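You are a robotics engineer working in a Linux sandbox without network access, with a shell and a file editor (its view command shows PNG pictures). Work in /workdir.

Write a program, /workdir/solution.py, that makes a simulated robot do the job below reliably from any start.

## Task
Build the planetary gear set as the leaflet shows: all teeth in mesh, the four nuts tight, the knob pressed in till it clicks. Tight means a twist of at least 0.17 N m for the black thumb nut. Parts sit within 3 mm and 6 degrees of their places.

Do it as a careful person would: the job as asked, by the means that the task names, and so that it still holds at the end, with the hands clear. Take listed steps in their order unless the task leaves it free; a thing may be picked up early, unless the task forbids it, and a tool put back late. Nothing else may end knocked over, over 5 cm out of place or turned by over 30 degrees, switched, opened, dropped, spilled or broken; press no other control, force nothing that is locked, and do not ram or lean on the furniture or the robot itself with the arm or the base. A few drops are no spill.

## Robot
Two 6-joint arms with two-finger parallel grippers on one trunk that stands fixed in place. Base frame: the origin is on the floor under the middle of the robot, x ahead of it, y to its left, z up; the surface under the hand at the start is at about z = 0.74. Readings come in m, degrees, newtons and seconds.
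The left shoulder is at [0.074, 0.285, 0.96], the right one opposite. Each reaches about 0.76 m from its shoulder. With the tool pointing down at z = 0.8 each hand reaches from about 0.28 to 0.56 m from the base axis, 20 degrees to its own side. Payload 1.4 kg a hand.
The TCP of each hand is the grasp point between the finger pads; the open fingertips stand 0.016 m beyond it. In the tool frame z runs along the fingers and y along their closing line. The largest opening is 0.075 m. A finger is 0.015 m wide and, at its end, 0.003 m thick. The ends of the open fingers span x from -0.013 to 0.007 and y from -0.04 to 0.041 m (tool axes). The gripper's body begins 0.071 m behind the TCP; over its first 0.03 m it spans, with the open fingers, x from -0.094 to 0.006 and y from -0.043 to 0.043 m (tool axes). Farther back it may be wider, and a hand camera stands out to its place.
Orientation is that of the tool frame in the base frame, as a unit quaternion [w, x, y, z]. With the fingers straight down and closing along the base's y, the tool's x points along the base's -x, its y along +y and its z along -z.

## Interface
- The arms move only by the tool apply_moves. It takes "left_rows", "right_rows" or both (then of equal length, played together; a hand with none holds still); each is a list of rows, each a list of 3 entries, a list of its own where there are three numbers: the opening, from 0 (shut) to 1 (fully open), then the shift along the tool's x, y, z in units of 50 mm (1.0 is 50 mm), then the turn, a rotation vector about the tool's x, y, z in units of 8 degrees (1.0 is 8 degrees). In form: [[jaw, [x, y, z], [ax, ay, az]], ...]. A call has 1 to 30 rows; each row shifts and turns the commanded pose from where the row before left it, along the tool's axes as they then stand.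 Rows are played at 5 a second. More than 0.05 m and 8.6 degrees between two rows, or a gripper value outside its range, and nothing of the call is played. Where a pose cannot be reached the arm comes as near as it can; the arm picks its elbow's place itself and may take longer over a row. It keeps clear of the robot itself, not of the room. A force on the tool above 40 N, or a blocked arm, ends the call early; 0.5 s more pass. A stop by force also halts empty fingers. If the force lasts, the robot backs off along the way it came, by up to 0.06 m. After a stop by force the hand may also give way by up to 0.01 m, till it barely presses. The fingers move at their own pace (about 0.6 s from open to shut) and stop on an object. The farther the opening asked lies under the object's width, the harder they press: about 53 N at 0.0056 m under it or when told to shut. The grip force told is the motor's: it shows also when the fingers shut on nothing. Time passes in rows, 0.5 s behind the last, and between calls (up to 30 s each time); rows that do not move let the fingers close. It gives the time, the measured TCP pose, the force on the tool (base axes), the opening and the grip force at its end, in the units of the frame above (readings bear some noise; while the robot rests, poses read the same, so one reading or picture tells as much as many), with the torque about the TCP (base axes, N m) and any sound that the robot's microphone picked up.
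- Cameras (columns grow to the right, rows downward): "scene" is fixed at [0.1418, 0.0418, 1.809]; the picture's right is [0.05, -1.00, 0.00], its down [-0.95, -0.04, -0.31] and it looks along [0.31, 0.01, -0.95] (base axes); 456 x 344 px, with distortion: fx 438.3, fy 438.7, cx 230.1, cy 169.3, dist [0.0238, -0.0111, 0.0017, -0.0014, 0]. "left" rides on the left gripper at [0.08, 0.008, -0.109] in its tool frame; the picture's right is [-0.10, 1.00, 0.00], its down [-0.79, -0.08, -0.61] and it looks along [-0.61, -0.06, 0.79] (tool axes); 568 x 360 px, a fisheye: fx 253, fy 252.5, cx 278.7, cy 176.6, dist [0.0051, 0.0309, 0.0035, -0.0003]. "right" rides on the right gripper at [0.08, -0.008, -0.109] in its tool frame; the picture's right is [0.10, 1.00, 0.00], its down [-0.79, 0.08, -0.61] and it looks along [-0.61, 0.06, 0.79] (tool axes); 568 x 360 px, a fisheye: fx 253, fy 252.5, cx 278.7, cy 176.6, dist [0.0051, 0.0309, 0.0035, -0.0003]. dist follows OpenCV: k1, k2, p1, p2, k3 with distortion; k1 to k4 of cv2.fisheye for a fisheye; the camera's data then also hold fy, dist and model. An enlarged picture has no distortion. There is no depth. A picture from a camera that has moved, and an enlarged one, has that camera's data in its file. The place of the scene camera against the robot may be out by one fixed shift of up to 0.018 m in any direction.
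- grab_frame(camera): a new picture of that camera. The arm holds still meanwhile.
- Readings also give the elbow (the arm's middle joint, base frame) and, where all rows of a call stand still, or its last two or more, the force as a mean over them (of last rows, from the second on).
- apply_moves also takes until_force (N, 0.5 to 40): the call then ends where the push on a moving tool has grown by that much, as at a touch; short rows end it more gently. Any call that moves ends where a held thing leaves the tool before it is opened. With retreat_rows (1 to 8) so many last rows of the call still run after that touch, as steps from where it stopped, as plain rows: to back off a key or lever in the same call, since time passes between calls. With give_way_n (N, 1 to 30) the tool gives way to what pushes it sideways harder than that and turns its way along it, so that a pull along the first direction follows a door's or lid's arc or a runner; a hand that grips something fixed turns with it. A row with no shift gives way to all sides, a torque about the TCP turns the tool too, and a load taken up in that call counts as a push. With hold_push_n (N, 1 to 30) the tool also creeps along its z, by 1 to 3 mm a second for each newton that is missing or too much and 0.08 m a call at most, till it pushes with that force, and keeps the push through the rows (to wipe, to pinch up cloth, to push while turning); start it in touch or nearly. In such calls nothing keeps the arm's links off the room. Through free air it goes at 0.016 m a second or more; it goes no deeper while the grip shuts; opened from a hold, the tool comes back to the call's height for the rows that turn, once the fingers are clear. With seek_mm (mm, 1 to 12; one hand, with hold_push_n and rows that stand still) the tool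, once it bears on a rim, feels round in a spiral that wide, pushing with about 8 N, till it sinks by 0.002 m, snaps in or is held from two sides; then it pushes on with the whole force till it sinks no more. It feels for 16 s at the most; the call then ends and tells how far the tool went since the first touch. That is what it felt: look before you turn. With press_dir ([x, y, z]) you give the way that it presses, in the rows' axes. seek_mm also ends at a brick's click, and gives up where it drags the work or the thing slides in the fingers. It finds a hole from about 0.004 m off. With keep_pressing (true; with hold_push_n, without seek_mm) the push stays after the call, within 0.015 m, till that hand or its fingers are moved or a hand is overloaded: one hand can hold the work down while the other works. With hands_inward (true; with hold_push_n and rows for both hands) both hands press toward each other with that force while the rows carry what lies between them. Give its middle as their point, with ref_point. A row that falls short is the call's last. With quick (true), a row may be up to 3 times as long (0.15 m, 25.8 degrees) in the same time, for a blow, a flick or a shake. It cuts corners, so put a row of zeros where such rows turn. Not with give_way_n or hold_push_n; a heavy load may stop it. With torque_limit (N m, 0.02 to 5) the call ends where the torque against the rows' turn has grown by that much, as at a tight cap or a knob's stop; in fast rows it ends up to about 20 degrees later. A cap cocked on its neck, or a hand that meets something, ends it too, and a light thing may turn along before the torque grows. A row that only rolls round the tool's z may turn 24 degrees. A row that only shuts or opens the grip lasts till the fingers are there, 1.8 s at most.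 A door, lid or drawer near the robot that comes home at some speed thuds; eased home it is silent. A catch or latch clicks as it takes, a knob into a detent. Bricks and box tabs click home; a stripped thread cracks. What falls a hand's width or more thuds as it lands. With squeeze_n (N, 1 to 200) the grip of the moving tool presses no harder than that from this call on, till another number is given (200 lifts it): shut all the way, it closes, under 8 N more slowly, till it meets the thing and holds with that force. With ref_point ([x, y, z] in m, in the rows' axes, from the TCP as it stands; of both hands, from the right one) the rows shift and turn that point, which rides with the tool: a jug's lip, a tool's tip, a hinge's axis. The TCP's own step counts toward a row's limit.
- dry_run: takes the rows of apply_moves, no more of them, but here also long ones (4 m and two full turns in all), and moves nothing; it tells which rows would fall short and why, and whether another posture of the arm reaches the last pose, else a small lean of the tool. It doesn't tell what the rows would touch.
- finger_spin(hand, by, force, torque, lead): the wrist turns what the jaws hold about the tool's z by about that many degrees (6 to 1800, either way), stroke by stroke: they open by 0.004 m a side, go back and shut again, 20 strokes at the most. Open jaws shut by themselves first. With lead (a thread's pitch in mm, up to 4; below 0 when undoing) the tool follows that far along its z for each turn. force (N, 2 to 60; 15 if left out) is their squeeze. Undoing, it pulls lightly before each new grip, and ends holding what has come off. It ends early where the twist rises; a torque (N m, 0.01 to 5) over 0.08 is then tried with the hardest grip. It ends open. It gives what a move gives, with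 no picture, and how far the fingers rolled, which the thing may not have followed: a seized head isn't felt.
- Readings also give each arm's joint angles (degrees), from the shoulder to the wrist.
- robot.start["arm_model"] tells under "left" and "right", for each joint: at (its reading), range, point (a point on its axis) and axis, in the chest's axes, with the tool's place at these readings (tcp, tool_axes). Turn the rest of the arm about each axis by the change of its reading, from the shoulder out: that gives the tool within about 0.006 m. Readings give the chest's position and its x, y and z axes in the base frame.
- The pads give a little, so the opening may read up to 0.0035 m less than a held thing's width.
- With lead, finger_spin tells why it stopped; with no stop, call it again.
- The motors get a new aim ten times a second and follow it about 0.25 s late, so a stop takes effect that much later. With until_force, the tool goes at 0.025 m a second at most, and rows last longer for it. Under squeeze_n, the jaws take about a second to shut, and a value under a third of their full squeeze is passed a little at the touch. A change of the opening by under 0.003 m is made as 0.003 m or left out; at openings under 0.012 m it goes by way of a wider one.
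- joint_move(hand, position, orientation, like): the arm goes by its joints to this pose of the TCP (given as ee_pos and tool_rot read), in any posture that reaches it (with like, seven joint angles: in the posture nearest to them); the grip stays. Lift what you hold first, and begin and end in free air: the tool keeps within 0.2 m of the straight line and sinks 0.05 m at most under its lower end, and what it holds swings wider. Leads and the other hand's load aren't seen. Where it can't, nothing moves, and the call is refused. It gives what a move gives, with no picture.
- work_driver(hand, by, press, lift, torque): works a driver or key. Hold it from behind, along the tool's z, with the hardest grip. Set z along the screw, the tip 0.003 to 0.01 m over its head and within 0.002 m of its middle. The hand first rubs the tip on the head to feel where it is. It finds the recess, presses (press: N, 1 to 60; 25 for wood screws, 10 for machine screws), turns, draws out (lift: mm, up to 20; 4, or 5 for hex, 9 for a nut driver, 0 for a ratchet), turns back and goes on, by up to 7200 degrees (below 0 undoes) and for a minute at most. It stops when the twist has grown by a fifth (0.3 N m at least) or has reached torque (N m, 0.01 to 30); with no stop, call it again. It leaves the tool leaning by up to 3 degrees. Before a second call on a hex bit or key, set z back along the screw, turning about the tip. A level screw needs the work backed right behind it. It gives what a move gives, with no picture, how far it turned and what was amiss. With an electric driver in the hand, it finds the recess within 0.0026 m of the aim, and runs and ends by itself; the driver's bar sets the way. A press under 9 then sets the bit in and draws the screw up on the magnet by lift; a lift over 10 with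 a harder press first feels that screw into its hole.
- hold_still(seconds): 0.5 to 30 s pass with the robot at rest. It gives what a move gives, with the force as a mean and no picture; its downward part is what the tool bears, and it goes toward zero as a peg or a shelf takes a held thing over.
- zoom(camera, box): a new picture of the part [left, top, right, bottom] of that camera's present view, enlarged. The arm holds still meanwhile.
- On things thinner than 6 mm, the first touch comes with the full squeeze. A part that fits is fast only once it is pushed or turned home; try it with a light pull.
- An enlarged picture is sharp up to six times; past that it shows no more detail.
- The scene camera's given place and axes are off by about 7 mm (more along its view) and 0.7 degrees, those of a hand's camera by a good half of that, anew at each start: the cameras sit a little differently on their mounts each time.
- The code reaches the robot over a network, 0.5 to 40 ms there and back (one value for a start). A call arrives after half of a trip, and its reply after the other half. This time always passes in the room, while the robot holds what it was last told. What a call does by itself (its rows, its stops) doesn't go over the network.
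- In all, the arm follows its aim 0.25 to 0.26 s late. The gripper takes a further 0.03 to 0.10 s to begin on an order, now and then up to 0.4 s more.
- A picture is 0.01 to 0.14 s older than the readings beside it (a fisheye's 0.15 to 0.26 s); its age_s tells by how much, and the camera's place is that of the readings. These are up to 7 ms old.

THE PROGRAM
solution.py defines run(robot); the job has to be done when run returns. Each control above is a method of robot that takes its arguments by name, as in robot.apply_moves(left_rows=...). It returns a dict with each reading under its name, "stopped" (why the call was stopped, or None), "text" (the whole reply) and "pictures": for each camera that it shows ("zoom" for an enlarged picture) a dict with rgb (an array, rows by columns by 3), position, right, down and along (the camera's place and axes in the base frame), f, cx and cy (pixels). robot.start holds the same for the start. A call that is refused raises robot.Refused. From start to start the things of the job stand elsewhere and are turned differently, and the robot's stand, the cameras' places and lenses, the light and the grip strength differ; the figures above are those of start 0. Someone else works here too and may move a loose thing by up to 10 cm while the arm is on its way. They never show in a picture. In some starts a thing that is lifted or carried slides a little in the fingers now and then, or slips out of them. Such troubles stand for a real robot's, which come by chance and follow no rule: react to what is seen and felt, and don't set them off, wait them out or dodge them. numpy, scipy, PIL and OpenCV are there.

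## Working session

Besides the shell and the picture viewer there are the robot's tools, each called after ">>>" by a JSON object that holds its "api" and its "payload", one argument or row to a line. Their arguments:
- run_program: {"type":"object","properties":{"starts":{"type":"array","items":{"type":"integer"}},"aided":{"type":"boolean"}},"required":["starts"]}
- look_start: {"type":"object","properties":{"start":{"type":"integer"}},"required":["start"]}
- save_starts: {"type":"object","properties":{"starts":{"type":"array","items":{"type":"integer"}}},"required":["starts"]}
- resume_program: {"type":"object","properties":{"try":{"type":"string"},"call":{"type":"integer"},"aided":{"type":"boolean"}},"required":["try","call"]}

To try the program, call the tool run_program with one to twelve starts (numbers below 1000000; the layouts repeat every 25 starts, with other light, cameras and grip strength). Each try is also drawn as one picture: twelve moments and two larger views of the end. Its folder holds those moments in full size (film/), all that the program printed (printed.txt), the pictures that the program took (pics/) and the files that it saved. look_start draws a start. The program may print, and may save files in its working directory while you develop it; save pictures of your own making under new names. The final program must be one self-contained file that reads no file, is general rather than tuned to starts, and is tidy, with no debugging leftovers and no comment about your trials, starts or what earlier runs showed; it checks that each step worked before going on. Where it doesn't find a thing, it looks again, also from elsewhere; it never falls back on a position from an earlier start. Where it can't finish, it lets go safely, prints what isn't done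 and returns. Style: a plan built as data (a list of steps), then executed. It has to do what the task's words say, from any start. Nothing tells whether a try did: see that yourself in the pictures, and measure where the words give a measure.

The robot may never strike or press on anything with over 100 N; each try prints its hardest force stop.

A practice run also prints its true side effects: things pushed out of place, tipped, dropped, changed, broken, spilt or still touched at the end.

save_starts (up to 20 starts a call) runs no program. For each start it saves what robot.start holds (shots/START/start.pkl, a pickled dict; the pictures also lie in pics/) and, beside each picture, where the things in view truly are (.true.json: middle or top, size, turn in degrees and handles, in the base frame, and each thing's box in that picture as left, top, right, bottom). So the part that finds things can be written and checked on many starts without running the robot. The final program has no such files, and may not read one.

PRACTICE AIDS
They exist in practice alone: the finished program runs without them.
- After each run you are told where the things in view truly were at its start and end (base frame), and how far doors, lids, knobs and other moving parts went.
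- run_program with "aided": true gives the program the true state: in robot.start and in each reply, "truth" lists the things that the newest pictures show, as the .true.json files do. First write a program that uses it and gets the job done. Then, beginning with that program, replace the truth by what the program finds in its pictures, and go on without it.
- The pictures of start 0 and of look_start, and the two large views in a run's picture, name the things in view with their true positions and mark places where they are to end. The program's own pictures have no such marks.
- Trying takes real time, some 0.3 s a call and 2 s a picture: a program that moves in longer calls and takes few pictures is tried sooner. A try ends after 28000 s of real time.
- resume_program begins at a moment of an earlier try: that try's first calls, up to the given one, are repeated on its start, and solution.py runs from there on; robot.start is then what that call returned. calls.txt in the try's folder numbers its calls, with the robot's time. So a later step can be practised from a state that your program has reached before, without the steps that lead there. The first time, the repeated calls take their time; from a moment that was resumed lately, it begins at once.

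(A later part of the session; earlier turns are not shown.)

View /workdir/tmp/m.png

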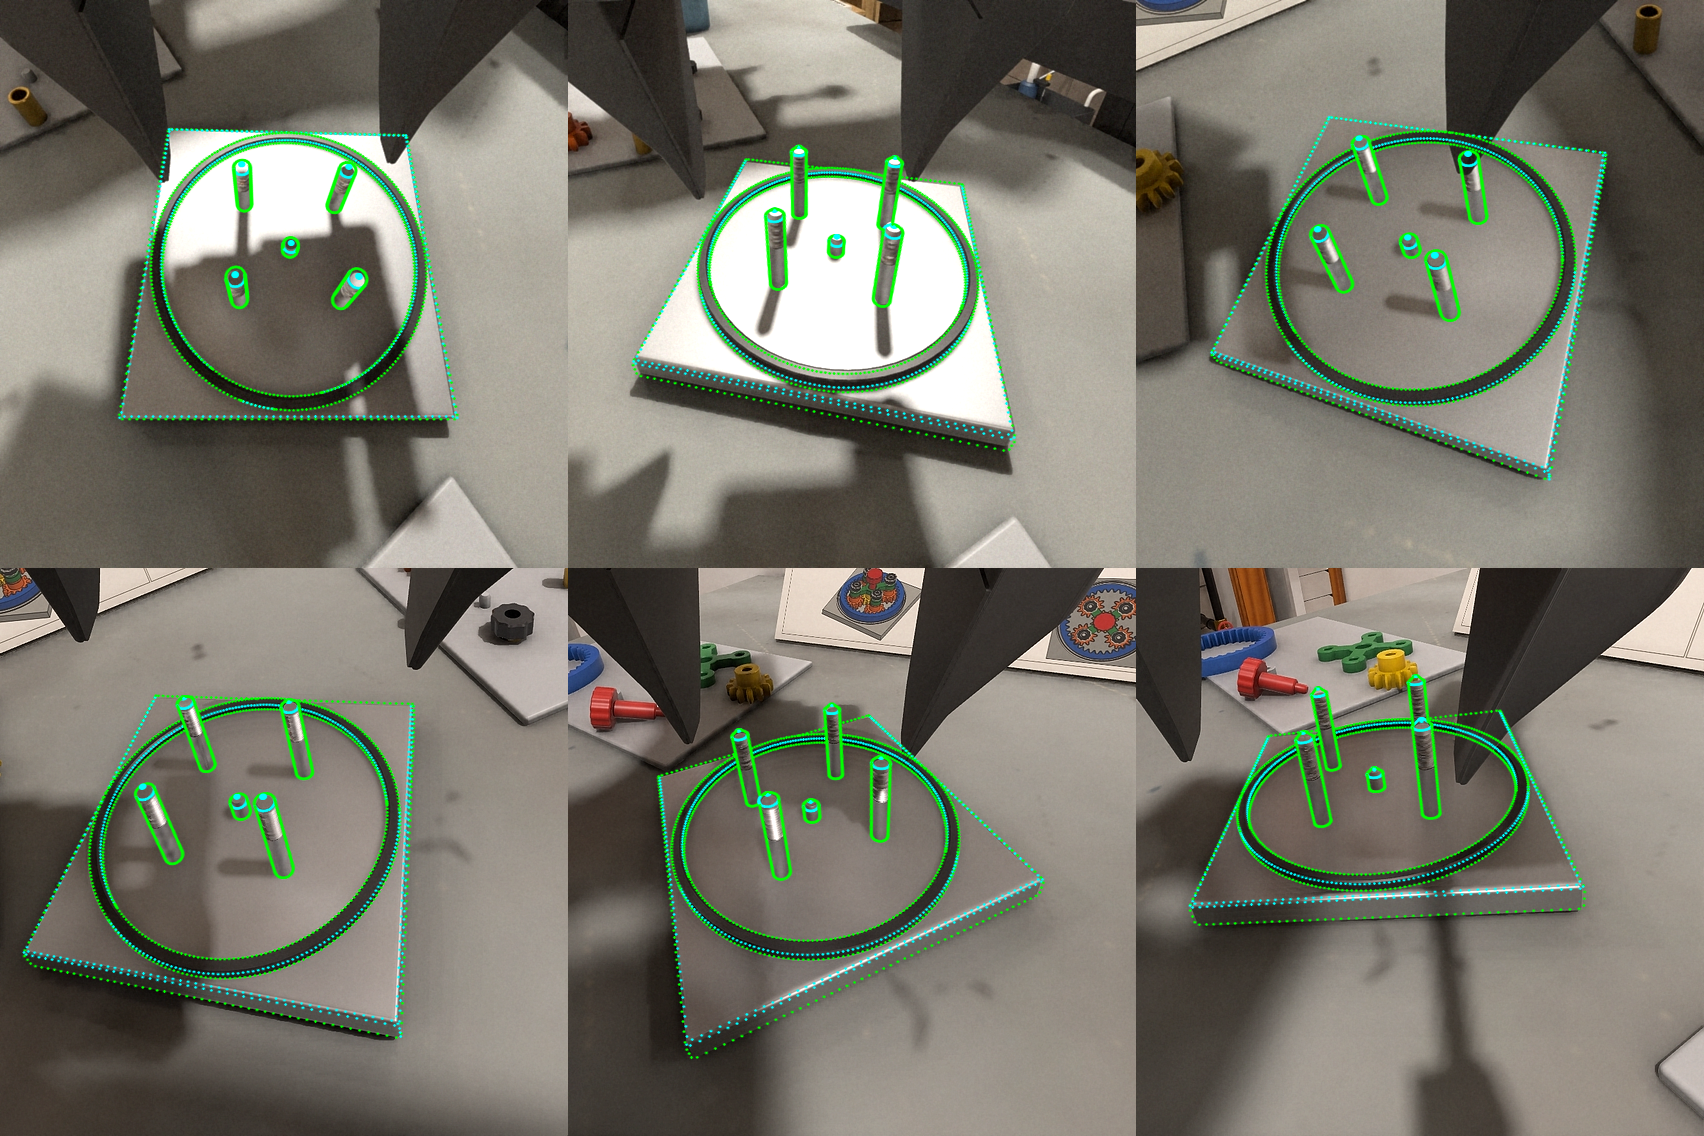

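```bash
cd /workdir && ls -la . dev src tmp runs | head -120 && cat tmp/o1.txt | tail -5
```

```text
.:
total 48
drwxr-xr-x  9 agent agent 4096 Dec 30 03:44 .
drwxr-xr-x 22 root  root  4096 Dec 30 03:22 ..
drwxr-xr-x  2 agent agent 4096 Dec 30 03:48 dev
drwxr-xr-x  2 agent agent 4096 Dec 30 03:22 pics
drwxr-xr-x  9 agent agent 4096 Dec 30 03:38 runs
drwxr-xr-x 27 agent agent 4096 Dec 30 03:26 shots
-rw-r--r--  1 agent agent 7307 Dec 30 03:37 solution.py
drwxr-xr-x  2 agent agent 4096 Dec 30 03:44 src
drwxr-xr-x  3 agent agent 4096 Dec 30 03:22 start0
drwxr-xr-x  2 agent agent 4096 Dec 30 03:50 tmp

dev:
total 44
drwxr-xr-x 2 agent agent 4096 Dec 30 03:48 .
drwxr-xr-x 9 agent agent 4096 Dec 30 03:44 ..
-rw-r--r-- 1 agent agent 5097 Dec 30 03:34 base.py
-rw-r--r-- 1 agent agent 1437 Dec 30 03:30 kin.py
-rw-r--r-- 1 agent agent  572 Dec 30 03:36 ld.py
-rw-r--r-- 1 agent agent 1111 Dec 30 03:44 lib.py
-rw-r--r-- 1 agent agent  820 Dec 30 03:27 montage.py
-rw-r--r-- 1 agent agent 2571 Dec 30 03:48 opt_shapes.py
-rw-r--r-- 1 agent agent  956 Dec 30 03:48 t_base.py
-rw-r--r-- 1 agent agent 1697 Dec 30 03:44 t_shapes.py

runs:
total 36
drwxr-xr-x 9 agent agent 4096 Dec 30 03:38 .
drwxr-xr-x 9 agent agent 4096 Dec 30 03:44 ..
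drwxr-xr-x 3 agent agent 4096 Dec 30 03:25 002_start1
drwxr-xr-x 4 agent agent 4096 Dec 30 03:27 004_start0
drwxr-xr-x 4 agent agent 4096 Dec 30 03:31 005_start0
drwxr-xr-x 4 agent agent 4096 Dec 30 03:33 006_start0
drwxr-xr-x 4 agent agent 4096 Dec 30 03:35 007_start0
drwxr-xr-x 4 agent agent 4096 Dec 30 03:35 007_start15
drwxr-xr-x 4 agent agent 4096 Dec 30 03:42 008_start0

src:
total 36
drwxr-xr-x 2 agent agent  4096 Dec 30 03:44 .
drwxr-xr-x 9 agent agent  4096 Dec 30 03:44 ..
-rw-r--r-- 1 agent agent  2698 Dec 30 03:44 10_geometry.py
-rw-r--r-- 1 agent agent 10466 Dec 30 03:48 20_shapes.py
-rw-r--r-- 1 agent agent 10128 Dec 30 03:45 30_vision.py

tmp:
total 42884
drwxr-xr-x 2 agent agent    4096 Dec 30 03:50 .
drwxr-xr-x 9 agent agent    4096 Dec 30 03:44 ..
-rw-r--r-- 1 agent agent   12578 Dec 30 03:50 basefits.pkl
-rw-r--r-- 1 agent agent 2993461 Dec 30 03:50 m.png
-rw-r--r-- 1 agent agent 2868024 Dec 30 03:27 m1.png
-rw-r--r-- 1 agent agent 4117740 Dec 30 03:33 m2.png
-rw-r--r-- 1 agent agent    1886 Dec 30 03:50 o1.txt
-rw-r--r-- 1 agent agent 4839840 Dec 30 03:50 opt_bridge.pkl
-rw-r--r-- 1 agent agent 4839775 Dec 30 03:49 opt_bushing.pkl
-rw-r--r-- 1 agent agent 9679562 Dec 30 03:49 opt_gear.pkl
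-rw-r--r-- 1 agent agent 4839866 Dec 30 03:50 opt_knob.pkl
-rw-r--r-- 1 agent agent 4839810 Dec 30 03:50 opt_nut.pkl
-rw-r--r-- 1 agent agent 4839855 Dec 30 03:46 opt_ring.pkl
-rw-r--r-- 1 agent agent    5972 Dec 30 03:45 shapefits.pkl
[('bridge', [0.532, 0.2471, 0.7449], 2.8), ('bridge', [0.5333, 0.2478, 0.747], 3.4), ('bridge', [0.5384, 0.2221, 0.753], 7.5), ('bridge', [0.5298, 0.2427, 0.7467], 3.0), ('bridge', [0.5338, 0.2514, 0.7467], 3.6)]
nut 0.508 {'r': 12, 'depth': 1.07, 'boss': 7.43, 'z0': 3.72, 'c': 1.05, 'bore': 4.4}
[('nut', [0.4627, -0.1521, 0.756], 16.7), ('nut', [0.4617, -0.1509, 0.754], 2.6), ('nut', [0.4603, -0.1513, 0.7567], 2.4), ('nut', [0.4581, -0.1489, 0.7495], 4.2), ('nut', [0.4602, -0.1473, 0.7535], 2.8)]
knob 0.648 {'r': 16, 'depth': 0.88, 'c': 1.66, 'tip': 3.57, 'z1': 9.31, 'shaft': 6.47, 'z2': 38.24, 'z3': 52.7, 'ct': 1.19, 'cs': 0.9}
[('knob', [0.4461, 0.1991, 0.7594], 76.9), ('knob', [0.4446, 0.2002, 0.7619], 77.0), ('knob', [0.4415, 0.2009, 0.7637], 77.6), ('knob', [0.4448, 0.2025, 0.762], 76.5), ('knob', [0.4464, 0.1997, 0.7619], 78.6)]
```

```bash
cd /workdir && cat src/10_geometry.py src/20_shapes.py
```

```text
"""Builds the planetary gear set of the leaflet with two soft arms and their hand cameras.

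Every part is found by its colour, measured by fitting a solid model to enlarged
pictures, carried to the base, lined up there by sight and seated by touch.
"""
from dataclasses import dataclass, field

import cv2
import numpy as np
from scipy.spatial.transform import Rotation

DEG = np.pi / 180
MM = 1e-3
UP = np.array([0.0, 0.0, 1.0])


# ---------------------------------------------------------------- geometry

def rot(vector):
    return cv2.Rodrigues(np.array(vector, float).reshape(3))[0]


def rotvec(matrix):
    return Rotation.from_matrix(matrix).as_rotvec()


def rx(angle):
    c, s = np.cos(angle), np.sin(angle)
    return np.array([[1, 0, 0], [0, c, -s], [0, s, c]])


def ry(angle):
    c, s = np.cos(angle), np.sin(angle)
    return np.array([[c, 0, s], [0, 1, 0], [-s, 0, c]])


def rz(angle):
    c, s = np.cos(angle), np.sin(angle)
    return np.array([[c, -s, 0], [s, c, 0], [0, 0, 1]])


def pose(rotation=np.eye(3), position=(0, 0, 0)):
    out = np.eye(4)
    out[:3, :3], out[:3, 3] = rotation, position
    return out


def inverse(frame):
    return pose(frame[:3, :3].T, -frame[:3, :3].T @ frame[:3, 3])


def carry(frame, points):
    return np.asarray(points) @ frame[:3, :3].T + frame[:3, 3]


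def shifted(frame, offset):
    return pose(frame[:3, :3], frame[:3, 3] + offset)


def turned(frame, rotation, pivot):
    return pose(rotation @ frame[:3, :3], pivot + rotation @ (frame[:3, 3] - pivot))


def blend(first, second, share):
    turn = rotvec(second[:3, :3] @ first[:3, :3].T)
    return pose(rot(turn * share) @ first[:3, :3], first[:3, 3] + share * (second[:3, 3] - first[:3, 3]))


def norm(vectors):
    return np.linalg.norm(vectors, axis=-1)


def unit(vectors):
    return vectors / np.maximum(norm(vectors), 1e-12)[..., None]


def angle_between(first, second):
    return float(np.arccos(np.clip(unit(first) @ unit(second), -1, 1)))


def swing(first, second):
    """The least rotation that takes one direction into another."""
    axis = np.cross(first, second)
    if norm(axis) < 1e-9:
        axis = np.cross(first, [0.6, 0.8, 0.1])
    return rot(unit(axis) * angle_between(first, second))


def heading(vector):
    return float(np.arctan2(vector[1], vector[0]))


def flat(angle):
    return np.array([np.cos(angle), np.sin(angle), 0.0])


def wrap(angle, period=2 * np.pi):
    return (angle + period / 2) % period - period / 2


def tilt(frame):
    return angle_between(frame[:3, 2], UP)


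def spin(frame):
    """The turn of a part about its own axis, once it is stood upright."""
    return heading(swing(frame[:3, 2], UP) @ frame[:3, 0])


# ---------------------------------------------------------------- solid models (sizes in mm)

def circle(radius, count):
    angles = np.arange(count) * 2 * np.pi / count
    return np.c_[np.cos(angles), np.sin(angles)] * np.reshape(radius, (-1, 1))


def lobed(radius, depth, lobes, count):
    return circle(radius - depth / 2 * (1 - np.cos(np.arange(count) * 2 * np.pi * lobes / count)), count)


def toothed(flank, teeth, narrow=0.0, inset=0.0):
    """An outline with a tooth on the x axis; flank lists (radius, half width) from the inside out."""
    radii, widths = np.array(flank, float).T
    half = np.arcsin((widths - narrow) / radii)
    radii = radii - inset * np.linspace(0, 1, len(radii))
    angles = (np.r_[-half, half[::-1]] + np.arange(teeth)[:, None] * 2 * np.pi / teeth).ravel()
    return np.c_[np.cos(angles), np.sin(angles)] * np.tile(np.r_[radii, radii[::-1]], teeth)[:, None]


def oblong(half_x, half_y, count=32):
    corners = np.array([[1, -1], [1, 1], [-1, 1], [-1, -1], [1, -1]]) * [half_x, half_y]
    return np.vstack([np.linspace(a, b, count // 4, endpoint=False) for a, b in zip(corners, corners[1:])])


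class Piece:
    """A solid between an outer and an inner stack of outlines, each given as (height, outline or radius)."""

    def __init__(self, colour, outer, inner=None, count=32, at=(0, 0), edges=True):
        self.colour, self.at = colour, np.array([at[0], at[1], 0.0]) * MM
        inner = inner or [(outer[0][0], 0.01), (outer[-1][0], 0.01)]
        stacks = [[(z, circle(r, count) if np.isscalar(r) else r) for z, r in s] for s in (outer, inner)]
        self.low, self.high = outer[0][0] * MM, outer[-1][0] * MM
        self.radius = max(norm(outline).max() for _, outline in stacks[0]) * MM
        self.outer, self.inner = (self.tabulate(stack) for stack in stacks)
        loop = stacks[0] + stacks[1][::-1]
        self.mesh = np.array([np.c_[outline, np.full(len(outline), z)] for z, outline in loop]) * MM + self.at
        self.edges = self.trace() if edges else None

    def tabulate(self, stack):
        heights = np.array([z for z, _ in stack]) + np.arange(len(stack)) * 1e-6
        table = []
        for z in (self.low + (np.arange(48) + 0.5) / 48 * (self.high - self.low)) / MM:
            k = np.clip(np.searchsorted(heights, z), 1, len(stack) - 1)
            share = (z - heights[k - 1]) / (heights[k] - heights[k - 1])
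            line = stack[k - 1][1] * (1 - share) + stack[k][1] * share
            table.append(np.interp((np.arange(720) + 0.5) * np.pi / 360 - np.pi, np.arctan2(line[:, 1], line[:, 0]),
                                   norm(line), period=2 * np.pi))
        return np.array(table) * MM

    def trace(self):
        """Sample points on the mesh edges, with tangent, both face normals and the length they stand for."""
        here = self.mesh
        beside, above = np.roll(here, -1, 1), np.roll(here, -1, 0)
        faces = unit(np.cross(beside - above, np.roll(above, -1, 1) - here))
        start = np.vstack([here.reshape(-1, 3)] * 2)
        end = np.vstack([beside.reshape(-1, 3), above.reshape(-1, 3)])
        first = np.vstack([faces.reshape(-1, 3)] * 2)
        second = np.vstack([np.roll(faces, 1, 0).reshape(-1, 3), np.roll(faces, 1, 1).reshape(-1, 3)])
        length = norm(end - start)
        keep = (length > 0.05 * MM) & ((first * second).sum(1) < 0.9999)
        parts = np.where(keep, np.ceil(length / (0.7 * MM + self.radius / 40)), 0).astype(int)
        index = np.repeat(np.arange(len(start)), parts)
        share = (np.arange(len(index)) - np.repeat(np.cumsum(parts) - parts, parts) + 0.5) / parts[index]
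        along = (end - start)[index]
        return (start[index] + along * share[:, None], unit(along), first[index], second[index],
                length[index] / parts[index])

    def contains(self, points):
        local = points - self.at
        level = (local[..., 2] - self.low) / (self.high - self.low)
        row = np.clip((level * 48).astype(int), 0, 47)
        column = ((np.arctan2(local[..., 1], local[..., 0]) + np.pi) * 360 / np.pi).astype(int) % 720
        radius = np.hypot(local[..., 0], local[..., 1])
        return (level >= 0) & (level <= 1) & (radius < self.outer[row, column]) & (radius > self.inner[row, column])

    def hit(self, eye, rays):
        """How far each ray goes until it meets the piece."""
        start = eye - self.at
        square = (rays[:, :2] ** 2).sum(1) + 1e-12
        middle = -(rays[:, :2] @ start[:2]) / square
        half = np.sqrt(np.maximum(middle ** 2 - (start[:2] @ start[:2] - self.radius ** 2) / square, 0))
        slab = (np.array([[self.low], [self.high]]) - start[2]) / (rays[:, 2] + 1e-12)
        near = np.maximum(np.maximum(middle - half, slab.min(0)), 0)
        far = np.minimum(middle + half, slab.max(0))
        distance = np.full(len(rays), np.inf)
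        some = np.flatnonzero(far > near)
        if len(some):
            steps = near[some, None] + (far - near)[some, None] * (np.arange(20) + 0.3) / 20
            inside = self.contains(eye + rays[some, None] * steps[..., None])
            distance[some] = np.where(inside, steps, np.inf).min(1)
        return distance


@dataclass
class Shape:
    """A part's model. Its frame has z along the axis and the origin in the underside."""
    name: str
    colour: str
    pieces: list
    period: float = 0.0

    def __post_init__(self):
        points = np.vstack([piece.mesh.reshape(-1, 3) for piece in self.pieces])
        self.height, self.radius = points[:, 2].max(), norm(points[:, :2]).max()
        self.middle = UP * self.height / 2
        self.size = np.hypot(2 * self.radius, self.height)
        self.points = points[np.unique(np.round(points / (self.size / 16)), axis=0, return_index=True)[1]]


def gear_shape(name, colour, hub, bore, p):
    flank = [(p['root'], p['w0']), (p['mid'], p['w1']), ((p['mid'] + p['tip']) / 2, p['w2']), (p['tip'], p['w3'])]
    full, ridge = toothed(flank, 12), toothed(flank, 12, p['narrow'], p['inset'])
    return Shape(name, colour, [Piece(
        colour, [(0, ridge), (p['ch'], full), (p['h'] - p['ch'], full), (p['h'], ridge), (p['h'], toothed([(hub, w) for w in (2.2, 1.6, 1.0, 0.4)], 12)),
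                 (24 - p['c'], toothed([(hub, w) for w in (2.2, 1.6, 1.0, 0.4)], 12)), (24, toothed([(hub - p['c'], w) for w in (2.2, 1.6, 1.0, 0.4)], 12))],
        [(z, toothed([(r, r * w) for w in (0.22, 0.16, 0.1, 0.04)], 12)) for z, r in ((0, bore), (24 - p['cb'], bore), (24, bore + p['cb']))])], 30 * DEG)


PAR = dict(
    gear=dict(root=14.75, mid=17.37, tip=20.4, w0=1.9, w1=2.3, w2=1.7, w3=0.87, narrow=0.4, inset=0.95, ch=1.95, h=12, c=0.6, cb=1.0, hub=11, bore=6.4, shub=11, sbore=4.37),
    bushing=dict(r=6, ri=4.2, c=0.6, ci=0.6),
    nut=dict(r=12, depth=1.0, boss=7.5, z0=4, c=0.9, bore=4.4),
    knob=dict(r=16, depth=0.95, c=1.2, tip=3.5, z1=9.3, shaft=6.4, z2=38.1, z3=53, ct=1.4, cs=0.9),
    ring=dict(r=66, c=0.5, root=57.02, tip=51.5, w0=0.85, w1=3.4, ch=1.87, narrow=0.6, inset=0.9),
    bridge=dict(r=11, rc=13, hole=4.6, holec=7.5, w=5.5, c=0.6, cb=1.0, d=36, h=10),
    base=dict(h=12, ri=67, ro=71, hr=4, rs=4, top=59, ct=1.2, pin=4, hp=12, d=36, c=0.5),
)


def make(name):
    p = PAR[name if name not in ('planet', 'sun') else 'gear']
    if name == 'planet':
        return gear_shape('planet', 'orange', p['hub'], p['bore'], p)
    if name == 'sun':
        return gear_shape('sun', 'yellow', p.get('shub', 11), p.get('sbore', 4.3), p)
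    if name == 'bushing':
        r, c = p['r'], p['c']
        return Shape(name, 'brass', [Piece('brass', [(0, r - c), (c, r), (26 - c, r), (26, r - c)],
                                           [(0, p['ri'] + p['ci']), (p['ci'], p['ri']), (26 - p['ci'], p['ri']), (26, p['ri'] + p['ci'])], 40)])
    if name == 'nut':
        a, b = lobed(p['r'], p['depth'], 10, 60), lobed(p['r'] - p['c'], p['depth'], 10, 60)
        return Shape(name, 'black', [Piece('black', [(p['z0'], b), (p['z0'] + p['c'], a), (15 - p['c'], a), (15, b)], [(p['z0'], p['bore']), (15, p['bore'])], 60),
                                     Piece('brass', [(0, p['boss']), (p['z0'], p['boss'])], [(0, p['bore']), (p['z0'], p['bore'])])], 36 * DEG)
    if name == 'knob':
        n = p.get('n', 14)
        a, b = lobed(p['r'], p['depth'], n, 6 * n), lobed(p['r'] - p['c'], p['depth'], n, 6 * n)
        return Shape(name, 'red', [Piece('red', [(p['z2'], b), (p['z2'] + p['c'], a), (p['z3'] - p['c'], a), (p['z3'], b)], count=6 * n),
                                   Piece('red', [(0, p['tip'] - p['ct']), (p['ct'], p['tip']), (p['z1'], p['tip']), (p['z1'], p['shaft'] - p['cs']), (p['z1'] + p['cs'], p['shaft']), (p['z2'], p['shaft'])])], 360 / n * DEG)
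    if name == 'ring':
        flank = [(p['tip'], p['w1']), (p['root'], p['w0'])]
        full, ridge = toothed(flank, 36), toothed([(p['tip'] + p['inset'], p['w1'] + p['narrow']), (p['root'], p['w0'] + p['narrow'])], 36)
        r, c = p['r'], p['c']
        return Shape(name, 'blue', [Piece('blue', [(z, toothed([(q, q * 0.0654), (q, q * 0.0218)], 36)) for z, q in ((0, r - c), (c, r), (16 - c, r), (16, r - c))], [(0, ridge), (p['ch'], full), (16 - p['ch'], full), (16, ridge)])], 10 * DEG)
    if name == 'bridge':
        def boss(r, hole, at):
            return Piece('green', [(0, r - p['c']), (p['c'], r), (10 - p['c'], r), (10, r - p['c'])], [(0, hole), (10 - p['cb'], hole), (10, hole + p['cb'])], at=at)
        spots = [p['d'] * flat(k * np.pi / 2)[:2] for k in range(4)]
        arms = [Piece('green', [(0, oblong(*s)), (p['h'], oblong(*s))], at=a * 0.52) for a, s in zip(spots, [(10, p['w']), (p['w'], 10)] * 2)]
        return Shape(name, 'green', [boss(p['rc'], p['holec'], (0, 0))] + [boss(p['r'], p['hole'], a) for a in spots] + arms, 90 * DEG)
    if name == 'base':
        h = p['h']
        plate = Piece('grey', [(0, oblong(75, 75, 64)), (h - p['c'], oblong(75, 75, 64)), (h, oblong(75 - p['c'], 75 - p['c'], 64))], count=64)
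        rim = Piece('black', [(h, p['ro']), (h + p['hr'], p['ro'])], [(h, p['ri']), (h + p['hr'], p['ri'])], 120)
        studs = [Piece('steel', [(h, p['rs']), (p['top'] - p['ct'], p['rs']), (p['top'], p['rs'] - p['ct'])], count=24, at=p['d'] * flat((k + 0.5) * np.pi / 2)[:2]) for k in range(4)]
        pin = Piece('steel', [(h, p['pin']), (h + p['hp'] - p['ct'], p['pin']), (h + p['hp'], p['pin'] - p['ct'])], count=24)
        return Shape(name, 'black', [plate, rim, pin] + studs, 90 * DEG)
```

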